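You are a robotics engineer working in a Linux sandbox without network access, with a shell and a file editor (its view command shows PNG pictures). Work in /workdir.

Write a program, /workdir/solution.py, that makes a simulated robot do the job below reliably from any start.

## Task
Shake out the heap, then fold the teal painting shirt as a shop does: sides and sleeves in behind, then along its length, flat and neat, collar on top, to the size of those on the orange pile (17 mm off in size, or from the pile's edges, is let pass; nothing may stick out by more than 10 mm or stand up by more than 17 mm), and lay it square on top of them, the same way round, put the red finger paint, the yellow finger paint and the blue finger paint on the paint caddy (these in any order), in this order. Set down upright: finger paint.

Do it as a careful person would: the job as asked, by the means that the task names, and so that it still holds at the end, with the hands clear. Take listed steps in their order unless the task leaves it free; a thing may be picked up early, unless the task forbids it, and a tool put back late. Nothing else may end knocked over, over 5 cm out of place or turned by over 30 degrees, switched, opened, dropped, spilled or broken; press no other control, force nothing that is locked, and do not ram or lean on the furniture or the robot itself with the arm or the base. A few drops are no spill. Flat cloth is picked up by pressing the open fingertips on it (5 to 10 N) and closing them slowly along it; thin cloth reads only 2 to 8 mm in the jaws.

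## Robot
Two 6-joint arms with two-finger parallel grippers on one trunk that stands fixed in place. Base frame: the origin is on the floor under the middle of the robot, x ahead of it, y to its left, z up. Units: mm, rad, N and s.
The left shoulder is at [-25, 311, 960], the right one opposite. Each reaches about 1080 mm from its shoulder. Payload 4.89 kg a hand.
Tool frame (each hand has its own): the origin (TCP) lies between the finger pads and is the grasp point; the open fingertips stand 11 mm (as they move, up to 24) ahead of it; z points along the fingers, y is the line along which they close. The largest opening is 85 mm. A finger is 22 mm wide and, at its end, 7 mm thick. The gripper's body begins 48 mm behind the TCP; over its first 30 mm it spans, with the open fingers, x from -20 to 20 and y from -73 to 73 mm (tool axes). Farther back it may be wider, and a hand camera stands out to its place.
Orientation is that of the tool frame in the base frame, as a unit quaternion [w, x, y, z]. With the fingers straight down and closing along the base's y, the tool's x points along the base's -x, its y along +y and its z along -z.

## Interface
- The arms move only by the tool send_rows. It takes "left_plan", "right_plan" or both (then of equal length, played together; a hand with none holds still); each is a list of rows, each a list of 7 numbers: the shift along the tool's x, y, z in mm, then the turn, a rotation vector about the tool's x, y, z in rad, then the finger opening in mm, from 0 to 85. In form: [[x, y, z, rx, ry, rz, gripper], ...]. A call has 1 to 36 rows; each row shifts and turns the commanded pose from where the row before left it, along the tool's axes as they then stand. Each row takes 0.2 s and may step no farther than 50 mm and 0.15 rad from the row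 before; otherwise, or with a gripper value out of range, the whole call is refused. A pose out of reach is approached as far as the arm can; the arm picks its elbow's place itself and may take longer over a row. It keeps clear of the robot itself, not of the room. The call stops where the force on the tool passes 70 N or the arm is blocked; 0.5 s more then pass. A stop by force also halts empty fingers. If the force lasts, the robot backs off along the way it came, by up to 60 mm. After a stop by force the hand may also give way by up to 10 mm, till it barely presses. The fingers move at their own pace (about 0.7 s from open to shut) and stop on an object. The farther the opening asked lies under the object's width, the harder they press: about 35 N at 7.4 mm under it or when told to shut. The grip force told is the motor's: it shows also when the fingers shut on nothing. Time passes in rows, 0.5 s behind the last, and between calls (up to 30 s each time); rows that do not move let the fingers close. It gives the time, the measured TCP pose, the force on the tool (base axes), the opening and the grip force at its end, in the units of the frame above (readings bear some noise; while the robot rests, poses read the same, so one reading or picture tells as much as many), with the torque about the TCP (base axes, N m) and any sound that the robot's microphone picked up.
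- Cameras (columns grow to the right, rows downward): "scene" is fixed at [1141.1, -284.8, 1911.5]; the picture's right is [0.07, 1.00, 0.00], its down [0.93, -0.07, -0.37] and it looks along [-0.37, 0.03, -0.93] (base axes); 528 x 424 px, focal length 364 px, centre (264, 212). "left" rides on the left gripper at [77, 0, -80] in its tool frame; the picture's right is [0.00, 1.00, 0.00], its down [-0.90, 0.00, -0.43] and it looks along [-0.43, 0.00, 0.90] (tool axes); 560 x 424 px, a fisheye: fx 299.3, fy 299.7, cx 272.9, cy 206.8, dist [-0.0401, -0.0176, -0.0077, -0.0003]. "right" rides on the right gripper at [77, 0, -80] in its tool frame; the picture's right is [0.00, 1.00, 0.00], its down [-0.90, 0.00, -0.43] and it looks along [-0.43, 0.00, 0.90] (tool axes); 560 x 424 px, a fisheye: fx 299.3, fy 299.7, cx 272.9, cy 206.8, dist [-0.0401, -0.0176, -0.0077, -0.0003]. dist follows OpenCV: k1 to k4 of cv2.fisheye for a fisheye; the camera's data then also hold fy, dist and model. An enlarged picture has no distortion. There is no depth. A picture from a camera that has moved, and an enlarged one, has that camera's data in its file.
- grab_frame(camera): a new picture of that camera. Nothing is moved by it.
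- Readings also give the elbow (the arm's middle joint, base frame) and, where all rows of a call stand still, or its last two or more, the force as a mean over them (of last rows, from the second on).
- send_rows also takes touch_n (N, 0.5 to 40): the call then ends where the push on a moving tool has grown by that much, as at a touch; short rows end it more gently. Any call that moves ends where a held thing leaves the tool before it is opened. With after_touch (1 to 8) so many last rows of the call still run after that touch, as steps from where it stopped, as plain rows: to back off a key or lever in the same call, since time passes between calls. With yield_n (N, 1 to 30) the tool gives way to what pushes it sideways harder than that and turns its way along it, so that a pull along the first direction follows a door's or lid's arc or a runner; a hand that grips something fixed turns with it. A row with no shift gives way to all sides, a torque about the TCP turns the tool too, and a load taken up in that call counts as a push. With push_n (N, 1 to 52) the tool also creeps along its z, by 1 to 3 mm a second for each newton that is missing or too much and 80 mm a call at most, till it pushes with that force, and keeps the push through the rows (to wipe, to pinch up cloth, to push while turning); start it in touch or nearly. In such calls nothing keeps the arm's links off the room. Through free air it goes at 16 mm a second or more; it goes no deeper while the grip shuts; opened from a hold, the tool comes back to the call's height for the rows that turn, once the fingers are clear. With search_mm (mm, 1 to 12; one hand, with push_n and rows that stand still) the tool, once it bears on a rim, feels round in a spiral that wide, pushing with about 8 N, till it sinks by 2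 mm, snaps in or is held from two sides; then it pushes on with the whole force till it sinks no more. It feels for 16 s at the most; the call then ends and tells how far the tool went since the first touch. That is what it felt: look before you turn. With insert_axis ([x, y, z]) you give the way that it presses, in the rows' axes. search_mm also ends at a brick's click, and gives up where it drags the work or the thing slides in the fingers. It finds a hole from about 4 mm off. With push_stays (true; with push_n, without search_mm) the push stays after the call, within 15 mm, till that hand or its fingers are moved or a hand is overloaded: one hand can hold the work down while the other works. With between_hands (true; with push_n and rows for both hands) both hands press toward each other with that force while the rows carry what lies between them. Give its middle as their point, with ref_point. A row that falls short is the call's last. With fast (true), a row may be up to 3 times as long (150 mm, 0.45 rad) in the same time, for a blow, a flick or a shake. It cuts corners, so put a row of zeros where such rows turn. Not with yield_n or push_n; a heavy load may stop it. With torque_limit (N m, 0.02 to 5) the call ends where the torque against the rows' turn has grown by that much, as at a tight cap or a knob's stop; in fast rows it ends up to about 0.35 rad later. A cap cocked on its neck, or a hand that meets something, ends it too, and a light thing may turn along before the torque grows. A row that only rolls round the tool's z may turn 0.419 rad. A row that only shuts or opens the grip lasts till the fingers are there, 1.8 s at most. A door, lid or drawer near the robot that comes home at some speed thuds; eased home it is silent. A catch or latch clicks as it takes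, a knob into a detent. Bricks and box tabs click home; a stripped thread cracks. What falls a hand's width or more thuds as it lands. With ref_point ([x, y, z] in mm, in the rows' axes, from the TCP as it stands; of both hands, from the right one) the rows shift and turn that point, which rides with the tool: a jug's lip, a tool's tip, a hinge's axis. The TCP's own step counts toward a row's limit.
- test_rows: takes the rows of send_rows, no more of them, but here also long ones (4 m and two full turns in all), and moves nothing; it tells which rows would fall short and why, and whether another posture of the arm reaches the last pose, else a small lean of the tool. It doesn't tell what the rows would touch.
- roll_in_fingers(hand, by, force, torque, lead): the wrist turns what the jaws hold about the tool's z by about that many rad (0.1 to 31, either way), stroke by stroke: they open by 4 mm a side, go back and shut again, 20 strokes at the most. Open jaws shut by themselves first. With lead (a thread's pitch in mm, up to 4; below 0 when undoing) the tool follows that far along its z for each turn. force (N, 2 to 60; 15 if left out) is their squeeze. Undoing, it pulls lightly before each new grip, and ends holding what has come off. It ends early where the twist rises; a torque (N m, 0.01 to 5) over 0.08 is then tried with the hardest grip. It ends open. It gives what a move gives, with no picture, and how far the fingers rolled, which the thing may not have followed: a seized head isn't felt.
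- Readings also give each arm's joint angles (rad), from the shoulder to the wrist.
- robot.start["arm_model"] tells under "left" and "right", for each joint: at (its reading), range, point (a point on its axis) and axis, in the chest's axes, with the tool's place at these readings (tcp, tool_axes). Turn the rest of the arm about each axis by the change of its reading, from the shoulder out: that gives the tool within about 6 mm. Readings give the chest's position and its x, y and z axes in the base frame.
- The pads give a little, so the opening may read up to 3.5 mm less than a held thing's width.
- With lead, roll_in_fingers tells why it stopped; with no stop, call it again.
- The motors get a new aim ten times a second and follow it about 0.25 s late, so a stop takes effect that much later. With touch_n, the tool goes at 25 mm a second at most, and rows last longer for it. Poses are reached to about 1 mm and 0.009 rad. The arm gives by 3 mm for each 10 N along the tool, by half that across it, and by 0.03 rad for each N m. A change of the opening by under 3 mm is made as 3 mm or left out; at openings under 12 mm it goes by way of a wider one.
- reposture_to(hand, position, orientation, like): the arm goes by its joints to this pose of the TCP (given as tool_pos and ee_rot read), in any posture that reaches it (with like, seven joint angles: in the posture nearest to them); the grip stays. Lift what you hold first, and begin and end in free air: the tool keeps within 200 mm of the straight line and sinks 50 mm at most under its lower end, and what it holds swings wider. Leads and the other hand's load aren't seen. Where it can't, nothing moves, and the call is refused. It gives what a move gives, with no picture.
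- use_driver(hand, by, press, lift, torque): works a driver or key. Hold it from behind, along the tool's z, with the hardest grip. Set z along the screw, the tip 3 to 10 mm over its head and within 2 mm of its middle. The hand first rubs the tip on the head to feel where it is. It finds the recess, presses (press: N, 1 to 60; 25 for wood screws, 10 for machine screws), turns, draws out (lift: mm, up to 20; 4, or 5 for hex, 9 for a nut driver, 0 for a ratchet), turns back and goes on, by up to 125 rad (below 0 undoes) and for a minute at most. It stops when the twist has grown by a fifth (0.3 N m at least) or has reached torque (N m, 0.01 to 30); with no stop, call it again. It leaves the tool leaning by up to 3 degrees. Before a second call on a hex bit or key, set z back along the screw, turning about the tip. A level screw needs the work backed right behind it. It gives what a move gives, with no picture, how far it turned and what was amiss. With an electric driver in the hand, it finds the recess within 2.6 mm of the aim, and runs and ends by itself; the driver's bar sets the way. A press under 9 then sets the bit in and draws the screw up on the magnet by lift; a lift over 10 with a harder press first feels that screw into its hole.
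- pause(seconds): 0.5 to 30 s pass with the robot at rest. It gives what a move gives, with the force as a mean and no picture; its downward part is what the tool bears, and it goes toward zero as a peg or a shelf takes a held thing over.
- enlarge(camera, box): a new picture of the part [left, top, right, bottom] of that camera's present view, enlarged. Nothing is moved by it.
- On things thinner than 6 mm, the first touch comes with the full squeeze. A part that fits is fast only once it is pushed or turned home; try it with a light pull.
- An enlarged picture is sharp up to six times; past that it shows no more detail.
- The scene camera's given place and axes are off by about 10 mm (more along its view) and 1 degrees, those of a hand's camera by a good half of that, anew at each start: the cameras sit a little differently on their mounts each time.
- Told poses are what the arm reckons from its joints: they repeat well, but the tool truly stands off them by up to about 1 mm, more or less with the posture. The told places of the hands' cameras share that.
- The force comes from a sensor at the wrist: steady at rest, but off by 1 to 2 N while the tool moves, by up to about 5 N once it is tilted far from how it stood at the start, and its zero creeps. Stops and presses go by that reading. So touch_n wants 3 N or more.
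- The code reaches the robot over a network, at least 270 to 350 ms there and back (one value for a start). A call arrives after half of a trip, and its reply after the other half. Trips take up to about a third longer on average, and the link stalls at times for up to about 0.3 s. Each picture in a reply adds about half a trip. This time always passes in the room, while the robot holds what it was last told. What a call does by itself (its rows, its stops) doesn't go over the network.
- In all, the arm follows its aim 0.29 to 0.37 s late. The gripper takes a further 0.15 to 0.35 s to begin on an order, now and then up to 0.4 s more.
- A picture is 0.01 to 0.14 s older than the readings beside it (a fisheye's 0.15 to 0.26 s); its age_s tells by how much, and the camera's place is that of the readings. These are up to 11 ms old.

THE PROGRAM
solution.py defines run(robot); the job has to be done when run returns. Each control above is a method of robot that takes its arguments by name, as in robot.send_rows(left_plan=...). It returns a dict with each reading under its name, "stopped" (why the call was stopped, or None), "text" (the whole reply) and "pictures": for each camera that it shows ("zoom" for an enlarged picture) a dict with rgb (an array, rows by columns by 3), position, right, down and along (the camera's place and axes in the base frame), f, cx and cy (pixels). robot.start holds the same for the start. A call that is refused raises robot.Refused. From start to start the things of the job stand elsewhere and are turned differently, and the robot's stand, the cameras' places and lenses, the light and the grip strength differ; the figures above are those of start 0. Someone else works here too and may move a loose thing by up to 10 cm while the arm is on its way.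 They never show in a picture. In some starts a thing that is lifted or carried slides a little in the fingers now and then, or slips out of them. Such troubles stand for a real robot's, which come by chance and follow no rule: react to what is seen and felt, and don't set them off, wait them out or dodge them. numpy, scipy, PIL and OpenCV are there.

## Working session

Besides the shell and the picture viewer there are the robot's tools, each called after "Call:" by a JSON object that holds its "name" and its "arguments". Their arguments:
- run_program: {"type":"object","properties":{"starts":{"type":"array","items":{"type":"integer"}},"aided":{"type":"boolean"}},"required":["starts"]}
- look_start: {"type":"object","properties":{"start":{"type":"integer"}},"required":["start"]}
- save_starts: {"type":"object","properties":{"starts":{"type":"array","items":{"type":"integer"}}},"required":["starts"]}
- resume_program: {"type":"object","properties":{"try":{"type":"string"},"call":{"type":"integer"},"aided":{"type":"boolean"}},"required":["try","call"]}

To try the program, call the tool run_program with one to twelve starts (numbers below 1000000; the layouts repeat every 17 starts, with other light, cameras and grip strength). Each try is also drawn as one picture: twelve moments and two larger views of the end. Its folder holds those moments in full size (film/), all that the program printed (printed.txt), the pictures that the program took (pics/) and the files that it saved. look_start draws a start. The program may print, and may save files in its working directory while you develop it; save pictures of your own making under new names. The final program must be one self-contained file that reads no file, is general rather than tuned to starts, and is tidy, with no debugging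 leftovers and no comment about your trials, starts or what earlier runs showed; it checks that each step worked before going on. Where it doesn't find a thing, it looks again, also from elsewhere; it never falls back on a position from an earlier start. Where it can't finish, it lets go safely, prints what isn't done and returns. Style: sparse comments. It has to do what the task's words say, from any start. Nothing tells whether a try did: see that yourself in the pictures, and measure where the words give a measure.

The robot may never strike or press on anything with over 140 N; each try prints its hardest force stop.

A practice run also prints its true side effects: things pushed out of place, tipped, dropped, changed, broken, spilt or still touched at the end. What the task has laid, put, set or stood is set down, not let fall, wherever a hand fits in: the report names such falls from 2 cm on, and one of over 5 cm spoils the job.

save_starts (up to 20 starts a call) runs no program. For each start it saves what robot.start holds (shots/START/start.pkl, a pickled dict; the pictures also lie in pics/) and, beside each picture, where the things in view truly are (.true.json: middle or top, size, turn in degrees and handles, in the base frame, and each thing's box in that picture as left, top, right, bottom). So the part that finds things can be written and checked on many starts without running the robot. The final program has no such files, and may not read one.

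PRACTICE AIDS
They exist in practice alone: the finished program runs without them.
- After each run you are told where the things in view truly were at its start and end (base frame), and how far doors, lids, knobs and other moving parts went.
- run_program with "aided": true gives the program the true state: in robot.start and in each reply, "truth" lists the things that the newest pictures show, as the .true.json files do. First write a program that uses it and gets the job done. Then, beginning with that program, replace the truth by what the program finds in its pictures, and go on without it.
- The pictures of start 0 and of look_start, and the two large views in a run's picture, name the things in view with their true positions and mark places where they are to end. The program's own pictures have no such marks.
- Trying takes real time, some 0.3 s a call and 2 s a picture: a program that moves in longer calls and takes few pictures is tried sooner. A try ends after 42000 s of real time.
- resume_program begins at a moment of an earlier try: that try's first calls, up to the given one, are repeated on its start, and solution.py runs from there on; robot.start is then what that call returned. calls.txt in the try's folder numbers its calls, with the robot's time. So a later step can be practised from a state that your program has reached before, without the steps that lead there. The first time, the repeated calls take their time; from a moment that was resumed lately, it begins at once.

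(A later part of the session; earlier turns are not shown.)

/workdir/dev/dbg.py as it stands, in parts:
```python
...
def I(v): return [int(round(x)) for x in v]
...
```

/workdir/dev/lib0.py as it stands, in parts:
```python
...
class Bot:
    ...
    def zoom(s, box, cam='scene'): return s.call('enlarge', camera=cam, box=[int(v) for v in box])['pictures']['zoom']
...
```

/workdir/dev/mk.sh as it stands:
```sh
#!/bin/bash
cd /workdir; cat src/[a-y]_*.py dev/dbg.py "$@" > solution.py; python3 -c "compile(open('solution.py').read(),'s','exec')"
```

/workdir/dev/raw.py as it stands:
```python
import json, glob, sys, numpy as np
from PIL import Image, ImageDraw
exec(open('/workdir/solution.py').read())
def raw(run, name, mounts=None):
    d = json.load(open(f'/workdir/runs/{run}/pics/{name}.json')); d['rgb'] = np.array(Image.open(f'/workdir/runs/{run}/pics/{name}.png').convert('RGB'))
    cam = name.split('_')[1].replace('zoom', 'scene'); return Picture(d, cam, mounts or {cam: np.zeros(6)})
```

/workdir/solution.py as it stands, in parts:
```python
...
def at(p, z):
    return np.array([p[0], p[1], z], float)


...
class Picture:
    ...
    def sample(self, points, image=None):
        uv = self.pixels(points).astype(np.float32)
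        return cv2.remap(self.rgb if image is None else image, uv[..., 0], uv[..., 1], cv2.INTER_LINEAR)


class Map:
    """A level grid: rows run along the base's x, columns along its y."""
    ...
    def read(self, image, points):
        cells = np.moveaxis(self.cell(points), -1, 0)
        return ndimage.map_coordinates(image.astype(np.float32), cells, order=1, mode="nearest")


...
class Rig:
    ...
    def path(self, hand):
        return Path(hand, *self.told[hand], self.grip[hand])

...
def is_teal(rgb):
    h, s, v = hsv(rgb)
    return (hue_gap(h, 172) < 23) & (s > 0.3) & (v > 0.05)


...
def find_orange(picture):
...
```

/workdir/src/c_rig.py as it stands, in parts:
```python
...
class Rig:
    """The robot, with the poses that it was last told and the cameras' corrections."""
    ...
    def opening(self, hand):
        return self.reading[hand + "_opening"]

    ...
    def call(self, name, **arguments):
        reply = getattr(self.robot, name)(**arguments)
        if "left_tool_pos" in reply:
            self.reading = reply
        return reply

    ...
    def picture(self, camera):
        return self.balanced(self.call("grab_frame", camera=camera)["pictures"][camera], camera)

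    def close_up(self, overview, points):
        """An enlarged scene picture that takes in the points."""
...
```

```bash
cd /workdir; ls runs/039_start368/pics | tr '\n' ' '; python3 - <<'E'
from PIL import Image; import glob, numpy as np
fs = sorted(glob.glob('/workdir/runs/039_start368/pics/*right.png'))[-3:]; print(fs)
Image.fromarray(np.concatenate([np.array(Image.open(f).convert('RGB'))[::-1, ::-1][:, 50:510] for f in fs], 1)).save('/workdir/pics/y.png')
E
for d in runs/03[2-6]_*; do awk '/== take_free_cuff/{f=1} /== shake_and/{f=0} f' $d/log.txt | grep -o "o[0-9.]*" | tail -1 | tr '\n' ' '; done
```

```text
043_right.json 043_right.png 045_right.json 045_right.png 048_right.json 048_right.png ['/workdir/runs/039_start368/pics/043_right.png', '/workdir/runs/039_start368/pics/045_right.png', '/workdir/runs/039_start368/pics/048_right.png']
o3.5 o4.3 o3.6 o3.6 o4.0 o3.1 o3.6 o3.5 o3.6 o3.7 o4.5 o4.8 o3.2 o3.8 o4.4 o3.3 o3.1 o4.8 o3.5 o3.6 o4.5 o3.6 o3.6 o4.8 o3.6 o3.6 o3.6 o3.9 o3.6 o3.5 o3.5 o4.4 o4.0 o3.9 o4.4 o3.6 o3.6 o4.0 o3.6 o3.6 o3.1 o3.8 o3.6 o3.2 o3.7 o3.2 o3.6 o2.8 o3.6 o4.4 o3.1 o3.3 o3.6 o3.9 o3.5 o4.0 o3.1 o2.5 o4.0 
```

View /workdir/pics/y.png

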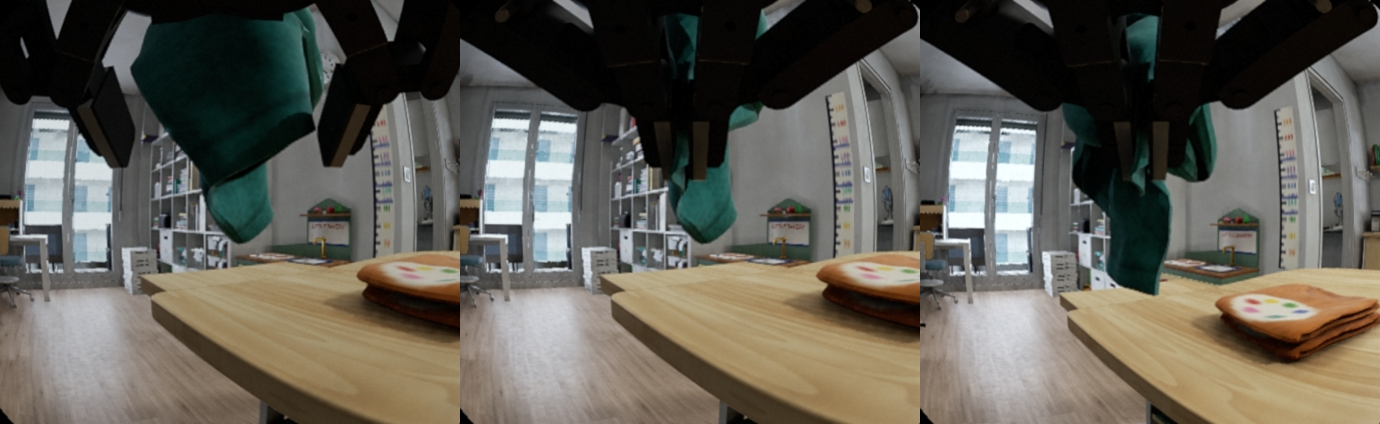

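```bash
cd /workdir; cat > dev/x7.py <<'E'
def run(robot):
    rig = Rig(robot); rig.grip = {'left': 0.0, 'right': 0.0}; rig.gains = {c: np.ones(3) for c in ('scene', 'left', 'right')}
    def show(tag):
        rig.call('grab_frame', camera='right'); rig.call('grab_frame', camera='left'); o = rig.picture('scene'); T = rig.truth
        rig.close_up(o, np.array([[400, -700, 750], [800, -50, 1150], [400, -700, 1150], [800, -50, 750], [800, -700, 1150], [400, -50, 1150]], float))
        p, R = rig.told['right']; print(tag, I(rig.told['left'][0]), I(p), 'open', rig.opening('left'), rig.opening('right'), [I(c) for c in T['own_corners'] + [T['neck']]])
    show('before')
E
dev/mk.sh dev/x7.py
```

```text
(no output)
```

Call:
{"name": "resume_program", "arguments": {"try": "038_start368", "call": 34, "aided": true}}

```text
start 368: the program ran to its end; ended at 69 s after 4 calls; force stops 0; side effects: paint shirt is still touched; picture: runs/040_start368/film.png
truly, at the start (base frame, mm): teal painting shirt middle [817.0, 239.0, 772.0], its own corners (two of the hem, then the upper outer ends) [[734.0, 215.0, 742.0], [808.0, 242.0, 741.0], [875.0, 145.0, 741.0], [752.0, 306.0, 741.0]], the middle of its top edge [909.0, 220.0, 742.0], 20% lying open; finger paint middle [752.0, -688.0, 772.0], turned -82.0 degrees; paint caddy middle [954.0, -719.0, 761.0], turned -12.0 degrees; finger paint middle [780.0, -766.0, 772.0], turned 47.0 degrees; finger paint middle [606.0, -757.0, 760.0], turned -91.0 degrees
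truly, at the end (base frame, mm): teal painting shirt middle [519.0, -401.0, 1044.0], its own corners (two of the hem, then the upper outer ends) [[527.0, -589.0, 1046.0], [502.0, -383.0, 842.0], [519.0, -163.0, 1104.0], [522.0, -568.0, 1110.0]], the middle of its top edge [491.0, -368.0, 1007.0], 24% lying open; finger paint middle [752.0, -688.0, 772.0], turned -82.0 degrees; paint caddy middle [954.0, -719.0, 761.0], turned -12.0 degrees; finger paint middle [780.0, -766.0, 772.0], turned 47.0 degrees; finger paint middle [606.0, -757.0, 760.0], turned -91.0 degrees
before [521, -155, 1141] [522, -565, 1139] open 2.6 3.8 [[526, -589, 1046], [499, -383, 842], [519, -163, 1104], [522, -568, 1110], [491, -368, 1007]]
```

```bash
cd /workdir; python3 - <<'E'
from PIL import Image; import glob, numpy as np
fs = [sorted(glob.glob(f'/workdir/runs/040_start368/pics/*{c}.png'))[-1] for c in ('zoom', 'right', 'left')]; ims = [Image.open(f).convert('RGB') for f in fs]
Image.fromarray(np.concatenate([np.array(i.resize((int(i.width * 424 / i.height), 424))) for i in ims], 1)).save('/workdir/pics/y.png')
E
for d in runs/03[2-6]_*; do awk '/== shake_and/{f=1} /== turn_over/{f=0} f' $d/log.txt | grep -o " T\[.*" | head -1 | cut -c1-90; done | head -60 | sed 's/\]\[/ /g' | awk '{print $1, $2, $5}' | tr '\n' '|'
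```

```text
T[533,-478,829 510,-177,811 484,-318,1029]|T[581,-231,819 555,67,810 525,-79,1034]|T[527,-279,833 507,22,808 480,-109,1013]|T[578,-541,835 563,-241,805 537,-372,1012]|T[524,-259,829 503,43,811 508,-100,1024]|T[522,-532,832 516,-235,812 503,-380,1033]|T[534,-585,848 515,-290,785 512,-385,1006]|T[530,-492,833 509,-189,807 491,-324,1014]|T[517,-509,825 514,-210,805 475,-342,1018]|T[530,-519,838 518,-218,794 513,-333,1011]|T[583,-238,829 572,68,789 514,-49,1008]|T[577,-239,821 552,63,808 526,-83,1025]|T[520,-474,828 508,-175,812 480,-317,1027]|T[585,-244,825 566,59,803 537,-72,1004]|T[537,-271,835 519,31,813 492,-106,1018]|T[524,-279,842 505,21,809 470,-102,1031]|T[530,-495,847 516,-195,807 500,-315,1009]|T[543,-544,845 515,-246,787 510,-344,1004]|T[586,-371,847 567,-71,801 560,-184,1016]|T[513,-516,828 509,-212,807 483,-359,1027]|T[578,-209,820 562,93,802 547,-44,1006]|T[532,-402,831 502,-102,804 476,-230,1019]|T[586,-357,848 571,-55,808 562,-176,1013]|T[509,-465,827 506,-162,813 491,-310,1035]|T[586,-278,834 564,22,798 522,-92,1020]|T[534,-292,838 520,10,806 509,-112,1005]|T[580,-559,840 560,-259,797 533,-374,1011]|T[531,-320,860 520,-25,791 513,-112,1005]|T[528,-551,830 516,-255,797 503,-382,1018]|T[525,-529,834 508,-230,815 488,-376,1036]|T[569,-248,831 566,52,811 548,-91,1031]|T[533,-524,839 518,-222,791 514,-338,1012]|T[534,-510,834 512,-211,797 510,-327,1012]|T[564,-195,819 576,112,805 531,-45,1029]|T[584,-263,836 560,39,808 520,-88,1030]|T[577,-248,826 566,52,805 519,-83,1029]|T[527,-278,838 514,23,806 473,-102,1024]|T[567,-514,819 560,-215,805 529,-365,1027]|T[525,-261,833 516,41,815 478,-100,1035]|T[518,-535,828 520,-233,809 468,-373,1037]|T[581,-243,825 557,59,811 540,-90,1036]|T[570,-187,817 553,114,811 528,-34,1039]|T[594,-289,839 567,11,788 541,-95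,1007]|T[583,-283,846 567,19,799 534,-91,1016]|T[576,-243,826 558,59,811 531,-89,1039]|T[577,-226,835 567,74,808 530,-47,1017]|T[561,-239,827 557,66,810 560,-87,1037]|T[514,-459,813 511,-155,806 504,-320,1033]|T[575,-237,822 562,62,807 518,-81,1039]|T[527,-271,830 509,30,809 475,-107,1032]|T[523,-255,826 499,45,812 457,-98,1047]|T[534,-556,849 523,-255,807 490,-374,1013]|T[577,-238,816 561,68,804 528,-76,1008]|T[583,-358,840 569,-56,805 539,-179,1014]|T[563,-190,816 572,117,808 523,-41,1045]|T[585,-370,839 566,-69,795 544,-180,1005]|T[581,-246,836 549,53,816 523,-83,1039]|T[574,-195,812 563,111,806 537,-52,1034]|T[579,-242,826 553,59,811 529,-83,1029]|
```

View /workdir/pics/y.png

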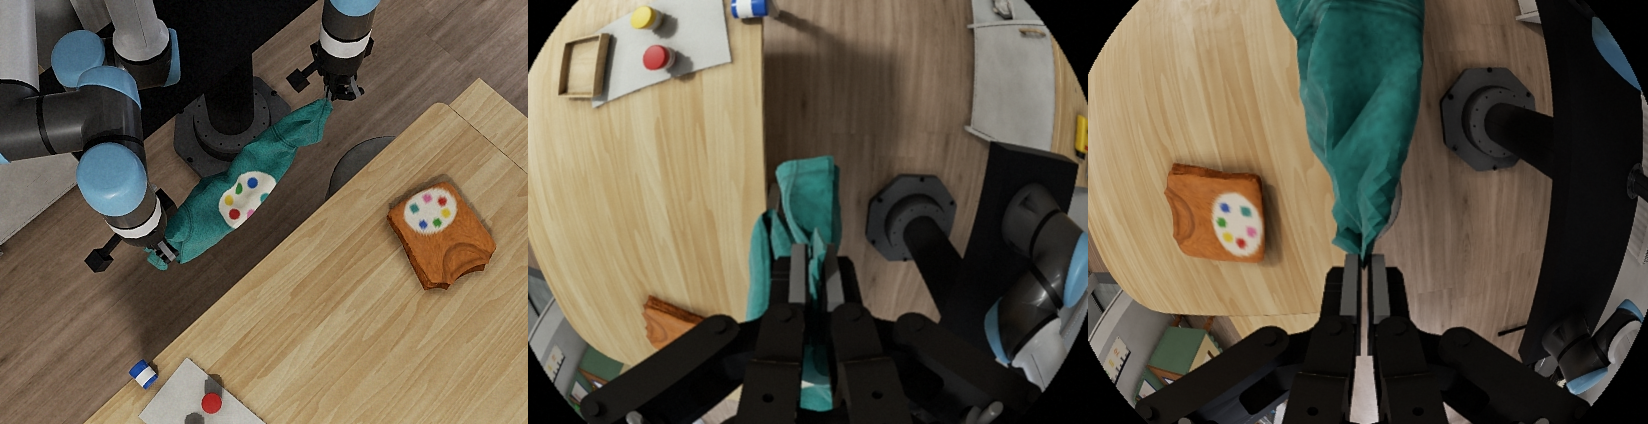

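```bash
cd /workdir; cp old/final_038.py solution.py; cat > dev/fin.py <<'E'
"""fin.py run [which]: the last (or an earlier) look at the packet in unaided tries."""
exec(open('/workdir/dev/raw.py').read()); import os
tiles = []
for d in sorted(glob.glob(f'/workdir/runs/{int(sys.argv[1]):03d}_*')):
    r = os.path.basename(d); names = sorted(os.path.basename(f)[:-4] for f in glob.glob(d + '/pics/*zoom.png')); o = find_orange(raw(r, '000_scene'))
    if o is None: continue
    c = at(o.mean(0), 798); g = Map(c, [160, 140], 798); seen = []
    for n in names:
        rgb = raw(r, n).sample(g.points)
        if is_teal(rgb).mean() > 0.15 and (rgb.max(-1) > 0).mean() > .97: seen.append((n, rgb))
    if not seen: continue
    n, rgb = seen[int(sys.argv[2]) if len(sys.argv) > 2 else -1]; im = Image.fromarray(rgb[::-1, ::-1].copy()); ImageDraw.Draw(im).text((3, 3), r[9:] + ' ' + n[:3], fill='yellow'); tiles.append(np.array(im))
while len(tiles) % 6: tiles.append(0 * tiles[0])
Image.fromarray(np.concatenate([np.concatenate(tiles[i:i + 6], 1) for i in range(0, len(tiles), 6)])).save('/workdir/pics/fin.png')
E
python3 dev/fin.py 38; for s in 357 359; do echo $s; awk '{print $1":"$2$4}' runs/038_start$s/calls.txt | sed -n 58,80p | tr '\n' ' '; done
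```

```text
357
58:160.9send_rows 59:162.2send_rows 60:165.5send_rows 61:171.4send_rows 62:178.3send_rows 63:183.0send_rows 64:183.3enlarge 65:191.5send_rows 66:191.8enlarge 67:193.1send_rows 68:193.4enlarge 69:198.7send_rows 70:199.0grab_frame 71:201.7send_rows 72:204.4send_rows 73:206.3send_rows 74:208.5send_rows 75:212.2send_rows 76:212.5grab_frame 77:212.9enlarge 78:215.1send_rows 79:219.0send_rows 80:220.5send_rows 359
58:160.4send_rows 59:164.5send_rows 60:167.5send_rows 61:174.4send_rows 62:179.2send_rows 63:179.5enlarge 64:187.4send_rows 65:187.8enlarge 66:189.1send_rows 67:189.4enlarge 68:196.0send_rows 69:196.3grab_frame 70:199.2send_rows 71:202.0send_rows 72:204.3send_rows 73:205.9send_rows 74:209.0send_rows 75:209.4enlarge 76:216.1send_rows 77:216.5grab_frame 78:219.3send_rows 79:222.1send_rows 80:224.3send_rows 
```

View /workdir/pics/fin.png

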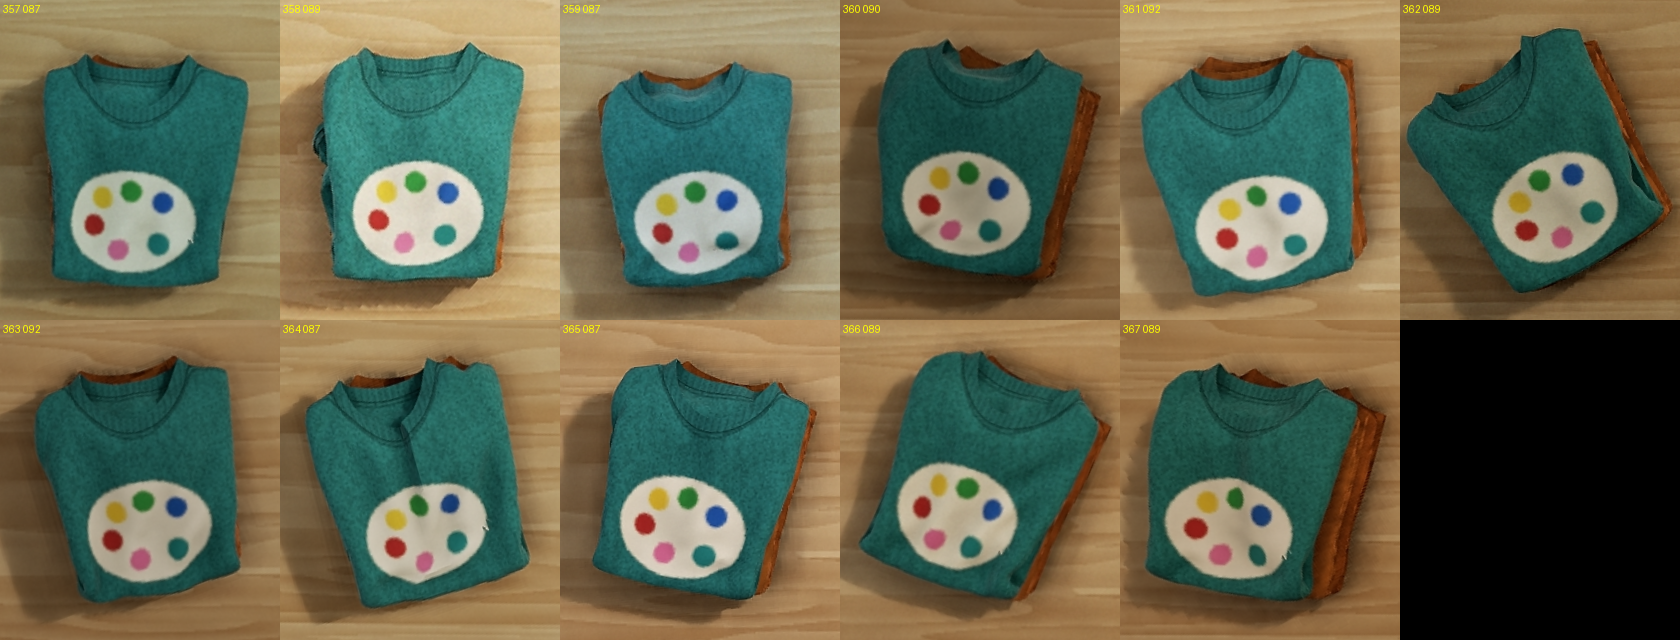

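```bash
cd /workdir; ls; wc -l src/*; cat src/f_shirt.py
```

```text
dev
old
pics
runs
shots
solution.py
src
start0
  132 src/a_geom.py
  175 src/b_cam.py
  139 src/c_rig.py
  160 src/d_find.py
  101 src/d_pots.py
   69 src/d_table.py
  191 src/e_hands.py
  257 src/f_shirt.py
  179 src/g_paints.py
   20 src/z_run.py
 1423 total
# ---------------------------------------------------------------- the shirt

WIDTH, NECK, FOLD_LINE, HEM_INSET = 325.0, 110.0, 90.0, 50.0
HOOK = np.array([580.0, 20.0, 1340.0])


class Shirt:
    """Shakes the shirt out, folds it and lays it on the pile."""

    def __init__(self, rig, table):
        self.rig, self.table, self.hands = rig, table, Hands(rig, table)
        self.go, self.carry, self.along = rig.go, self.hands.carry, None

    def look(self, least):
        """The shirt on the free part of the table, which must reach at least so far along x and y."""
        for half in ([260, 350], [330, 480]):
            picture, grid = self.table.look([self.table.edge + 190, self.table.right - 170], half)
            mask = shirt_mask(picture, grid)
            if mask is not None and (np.ptp(outline(mask, grid), axis=0)[:2] > least).all():
                return mask, grid
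        raise Trouble("the shirt does not lie as it should")

    def take(self, pinch):
        """Looks and pinches anew while a hand comes up empty."""
        for _ in range(3):
            if pinch():
                return
            self.hands.release(self.rig.paths(), 45, 20 * UP)
        raise Trouble("the shirt could not be picked up")

    def find_heap(self):
        grid = Map([820, 150], [280, 600], TABLE + 20, 2.0)
        for _ in range(2):
            mask = shirt_mask(self.rig.picture("scene"), grid)
            if mask is not None:
                return at(grid.place(middle(mask)), TABLE)
            self.table.stand_back()
        raise Trouble("the teal shirt was not found")

    def pinch_cuff(self):
        """A cuff lies open at the heap's right end."""
        rig, heap = self.rig, self.find_heap()
        picture, grid = self.table.look(heap, 220, TABLE + 2)
        R = aim(rad(20), rad(10))
        self.go(rig.path("left").to(viewing(heap + [20, -50, 0], R, 300), R, 85).wait(2), self.scan_path(62))
        mask = footprint([picture, rig.picture("left")], grid)
        if mask is None:
            return False
        rim = outline(mask, grid)
        corner = rim[np.argmax(rim @ heading(rad(-72)))]
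        inward = unit(grid.place(middle(mask)) - corner)
        P = corner + 19 * inward
        R = self.hands.stances("left", P, TABLE, azimuth(inward) - np.pi / 2)[0][1]
        return self.hands.pinch({"left": (P, R)}, TABLE - 1, [32], 2.0, 7)

    def hang_by_cuff(self):
        self.take(self.pinch_cuff)
        p, R = self.rig.told["left"]
        above, az = at(p + 20 * R[:, 2], 1000) - [20, 0, 0], azimuth(R[:, 1]) - np.pi / 2
        path = self.rig.path("left").to(above, lean_to_reach("left", above, aim(az))).to([660, 180, 1260], aim(az, rad(20)), step=40)
        self.go(calmed(path.to(HOOK, aim(rad(20), rad(15)), step=30), 6).wait(4))
        self.hands.check_hold(["left"])

    def scan_path(self, degrees):
        R = aim(rad(degrees), rad(60))
        return self.rig.path("right").to(viewing(HOOK - 480 * UP, R, 290, (-0.43, 0, 0.9)), R, 85).wait(2)

    def find_free_cuff(self):
        """Two ends hang lowest: a corner of the hem, and the free cuff on the side away from the neck."""
        pictures = []
        for degrees in (62, 88, 114, 140):
            self.go(self.scan_path(degrees))
            pictures.append(self.rig.picture("right"))
        p, R = self.rig.told["left"]
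        ends = hanging_ends(pictures, p - 480 * UP)
        if ends is None:
            raise Trouble("the shirt does not hang from the hand")
        gap = ends[0] - ends[1]
        return ends if np.cos(azimuth(gap) - azimuth(-R[:, 0]) + rad(75)) + gap[2] / 30 > 0 else ends[::-1]

    def take_free_cuff(self):
        rig = self.rig
        for _ in range(4):
            cuff, hem = self.find_free_cuff()
            for az in sorted(rad(np.arange(50, 141, 5)), key=lambda az: abs(wrap(az - azimuth(hem - cuff)))):
                R = aim(az, rad(65))
                p = cuff + 20 * UP - 8 * R[:, 2]
                if min(spare("right", p - back * R[:, 2], R) for back in (0, 55, 110)) > 10:
                    break
            self.go(rig.path("right").to(p - 110 * R[:, 2], R, 78).to(p, step=30))
            rig.play(rig.path("right").to(grip=0))
            if rig.opening("right") > 2:
                break
            self.go(rig.path("right").jaws(78).to(p - 110 * R[:, 2]))
        self.hands.check_hold()

    def shake_and_spread(self):
        """Holding both cuffs, draws the shirt over the table's edge: it lies face down, hem near."""
        y = max(self.table.right - 185, -375)

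        def over(x, height, rows):
            return hold([self.table.edge + x, y, TABLE + height], 0, 410, rows, yaws=(80, 90))

        paths = self.rig.paths()
        for path in paths:
            path.to(*self.hands.pose(over(-70, 380, 0), path.hand), rows=20)
        self.go(*(calmed(path, 3) for path in paths))
        self.hands.check_hold()
        shake = [over(-70, height, 1) for height in (380, 440, 440, 330, 330, 440, 440, 330, 330, 380, 380)]
        self.go(*self.carry(shake), fast=True)
        self.hands.check_hold()
        keys = [shake[-1], over(-70, 380, 2), over(-60, 130, 7), over(290, 170, 11), over(325, 50, 4)]
        self.hands.release(self.carry(keys), 40, [0, 0, 30])

    def pinch_hem(self):
        rim = outline(*self.look([230, 340]))
        a, b = (rim[np.argmax(rim @ [-1, 0.8 * side, 0])] for side in (1, -1))
        v = unit(a - b)
        u = np.cross(v, UP)
        return self.hands.pinch_both([a + 14 * (u - v), b + 14 * (u + v)], azimuth(u) + rad([-90, 90]), (32, 32), 2.7)

    def turn_over(self):
        """By the corners of the hem: the shirt then lies face up, collar near, with a pleat across it."""
        edge = self.table.edge
        self.take(self.pinch_hem)
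        start = self.hands.held(0)
        span, y = start[4] + 6, max(self.table.right - 180, -330 + 0.9 * (edge - 590))

        def over(x, height, rows):
            return hold([edge + x, y, TABLE + height], 0, span, rows)

        keys = [start, hold(start[:3] + [20, 0, 60], start[3], span, 2), over(90, 290, 6), over(40, 470, 5), over(18, 445, 2)]
        self.go(*self.carry(keys, 5))
        self.hands.check_hold()
        keys = [keys[-1], over(42, 418, 2), over(88, 385, 3), over(160, 310, 4), over(235, 235, 3), over(145, 160, 5),
                over(295, 30, 7), over(322, 8, 2)]
        self.hands.release(self.carry(keys), 40, [15, 0, 0], 35)

    def pinch_fold_line(self):
        """The right fold line, at the shoulder and near the hem."""
        mask, grid = self.look([230, 320])
        rim, centre = outline(mask, grid), grid.place(middle(mask))
        hem, v = side_of(mask, grid, centre, heading(-np.pi / 2), -110, 110)
        u = np.cross(UP, v)
        side = crossing(mask, grid, hem - 55 * u, v)[1] + 55 * u
        left, right = (rim[np.argmax(rim @ (-u + 0.25 * sign * v))] for sign in (-1, 1))
        across, yaws = unit(unit(right - left) + v), [azimuth(u)] * 2

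        def points(line):
            shoulder = crossing(mask, grid, right + (line - NECK / 2) * across, np.cross(UP, across))[0]
            return shoulder + 14 * u, side - (WIDTH / 2 - FOLD_LINE) * v - HEM_INSET * u

        # A leaning hand draws the collar toward the fold as it straightens.
        lean = np.linalg.norm(self.hands.pair_stance(points(FOLD_LINE), TABLE, yaws, (0, 0))[0][:2, 2])
        return self.hands.pinch_both(points(FOLD_LINE - 6 + 20 * lean), yaws, (32, 42), 3.0)

    def fold_sides(self):
        """Lifts the shirt by one fold line, so that this side drops behind, and lays it down over the other side."""
        table, span, yaws = self.table, 363.0 - HEM_INSET, (-90, -90)
        self.take(self.pinch_fold_line)
        x, y = table.rim[table.rim[:, 0] < table.edge + 220, :2].T
        y = (y + 0.7 * np.maximum(0, x - table.edge - 173)).min(initial=table.right + 60) - 46
        # The collar may come to lie on the pile's corner where the left hand would not reach the strip's middle otherwise.
        y += np.clip(600 - np.sqrt(990 ** 2 - table.edge ** 2) - y, 0, 40)

        def over(x, height, rows, pitch=0.0):
            return hold([table.edge + x, y - span / 2, TABLE + height], 0, span, rows, pitch, yaws=yaws)

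        start = self.hands.held(np.pi / 2, yaws=yaws)
        keys = [start, hold(start[:3] + [0, 10, 50], start[3] - 0.22, start[4], 2, splay=0.15, yaws=yaws),
                hold([table.edge + 135, y - 110, TABLE + 200], 0.6, span - 25, 7, yaws=yaws), over(-50, 370, 8)]
        self.go(*self.carry(keys, 5))
        self.hands.tauten(52)
        self.hands.check_hold()
        span = self.hands.held(0)[4] - 3
        keys = [over(-50, 370, 0), over(-45, 200, 6), over(188, 200, 10), over(168, 165, 3, 0.4), over(147, 119, 4, 0.9),
                over(127, 75, 4, 1.3), over(100, 52, 3, 1.3), over(45, 42, 4, 1.15), over(18, 16, 3, 0.95)]
        self.hands.release(self.carry(keys), 22, [-20, 0, 20])

    def pinch_middle(self):
        table = self.table
        mask, grid = self.look([130, 360])
        table.find_pile()
        centre = grid.place(middle(mask))
        sides = [side_of(mask, grid, centre, heading(sign * np.pi / 2), -150, 150) for sign in (1, -1)]
        self.along = u = unit(sides[0][1] - sides[1][1])
        v = np.cross(u, UP)
        a, b = crossing(mask, grid, centre + (((outline(mask, grid) - centre) @ u).max() - FOLDED[0]) * u, v)
        if np.linalg.norm(a - b) > FOLDED[1] + 45:
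            raise Trouble("the sides did not stay folded in")
        # The right hand reaches a far pile better if it pinches leaning the way it will have to stretch.
        leans = (25, -35) if table.reach_left() < 0 else (20, -20)
        return self.hands.pinch_both([(a + b) / 2 + side * 39 * v for side in (-1, 1)], [azimuth(v)] * 2, (54, 54), 4.8, TABLE, leans)

    def lay_on_pile(self, lift, pose, aside, splay):
        """Lifts the doubled strip and lays it down collar first, that much aside; gives the holds that lift it again."""
        table = self.table

        def over(x, height, rows, pitch):
            place = table.pile + rz(table.facing) @ [x, aside * min(1, (height - 14) / 180), 8 + height]
            return hold(place, table.facing, 3, rows, pitch, splay)

        def reach(x, pitch):
            return min(spare(hand, *pose(over(x, 231, 0, pitch), hand, False)) for hand in HANDS)

        choices = [(x, pitch) for x in range(104, 8, -4) for pitch in (0.3, 0.5, 0.7, 0.9, 1.1, 1.3)]
        ahead, pitch = max(choices, key=lambda choice: min(2, reach(*choice)))
        # What the hands cannot reach is made up by swinging the hanging ends forward as they come down.
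        short = max(0, 96 - ahead)
        toss = 0.8 * short + short ** 2 / 60
        swing, back = min(toss, 88), np.clip((toss - 88) / 0.7, 0, 88)
        keys = lift + [over(ahead - swing + back - 15, 258, 9, pitch), over(ahead - swing + back, 239, 2, pitch)]
        self.go(*(path.wait(2) for path in self.carry(keys, 4, pose)))
        self.hands.check_hold()
        keys = [keys[-1], over(ahead - swing, 237, 2, pitch), over(ahead, 231, 2, pitch),
                over(ahead - 3, 199 - swing / 7, 1, pitch), over(-15, 109, 6, max(0.7, pitch)),
                over(-77, 40, 4, 1.0), over(-100, 14, 3, 1.0)]
        self.go(*(path.wait(1) for path in self.carry(keys, 1, pose)))
        return [keys[-1], over(-77, 50, 2, 1.0), over(-15, 125, 4, max(0.7, pitch)), over(ahead - 20, 225, 5, pitch)]

    def on_pile(self):
        """The shirt's outline in the pile's axes."""
        table = self.table
        picture, grid = table.look(table.pile, 220, PILE_TOP + 24)
        mask = shirt_mask(picture, grid)
        if mask is None:
            raise Trouble("the shirt is not on the pile")
        return ((outline(opened(mask, 4), grid) - table.pile) @ rz(table.facing))[:, :2]

    def fold_onto_pile(self):
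        """Lifts the strip by its middle, so that it hangs doubled, and lays it on the pile."""
        self.take(self.pinch_middle)
        start, pose = self.hands.rigid(azimuth(self.along))
        # Turning the hands toward each other (splay) keeps the hanging sides closed; too much of it pleats them.
        aside, splay = 3 if self.table.reach_left() < 20 else -2, 0.045
        lift = [start, hold(start[:3] + [0, 15, 60], start[3] - 0.05, 3, 2),
                hold(start[:3] + [10, 75, 220], start[3] - 0.35, 3, 5, 0, splay), hold(start[:3] + [40, 170, 300], 0.4, 3, 7, 0.15, splay)]
        lift = self.lay_on_pile(lift, pose, aside, splay)
        rim = self.on_pile()
        shoulders = rim[np.abs(rim[:, 0] - 65) < 20, 1]
        left, right = shoulders.max(initial=0), shoulders.min(initial=0)
        skew, wide = np.clip([(left + right) / 2, left - right - FOLDED[1]], -20, 20)
        # Laying it again widens it, which helps only where the shoulders lie too narrow or aside.
        if wide < -6 or wide < 14 and abs(skew) + abs(wide) / 2 > 15:
            self.lay_on_pile(lift, pose, aside - 1.2 * skew, splay + (wide + 6) / 600)
        self.hands.release(self.rig.paths(), 20, -34 * heading(self.table.facing) + 18 * UP)

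    def check_on_pile(self):
        rim = self.on_pile()
        size, off = np.ptp(rim, axis=0), np.abs(np.abs([rim.min(0), rim.max(0)]) - FOLDED / 2).max()
        print(f"The folded shirt measures {size[0]:.0f} x {size[1]:.0f} mm and lies within {off:.0f} mm of the pile's edges.")
        if off > 50:
            raise Trouble("the shirt does not lie square on the pile")
        if max(off, *np.abs(size - FOLDED)) > 17:
            print("That is not as neat as was asked.")
```

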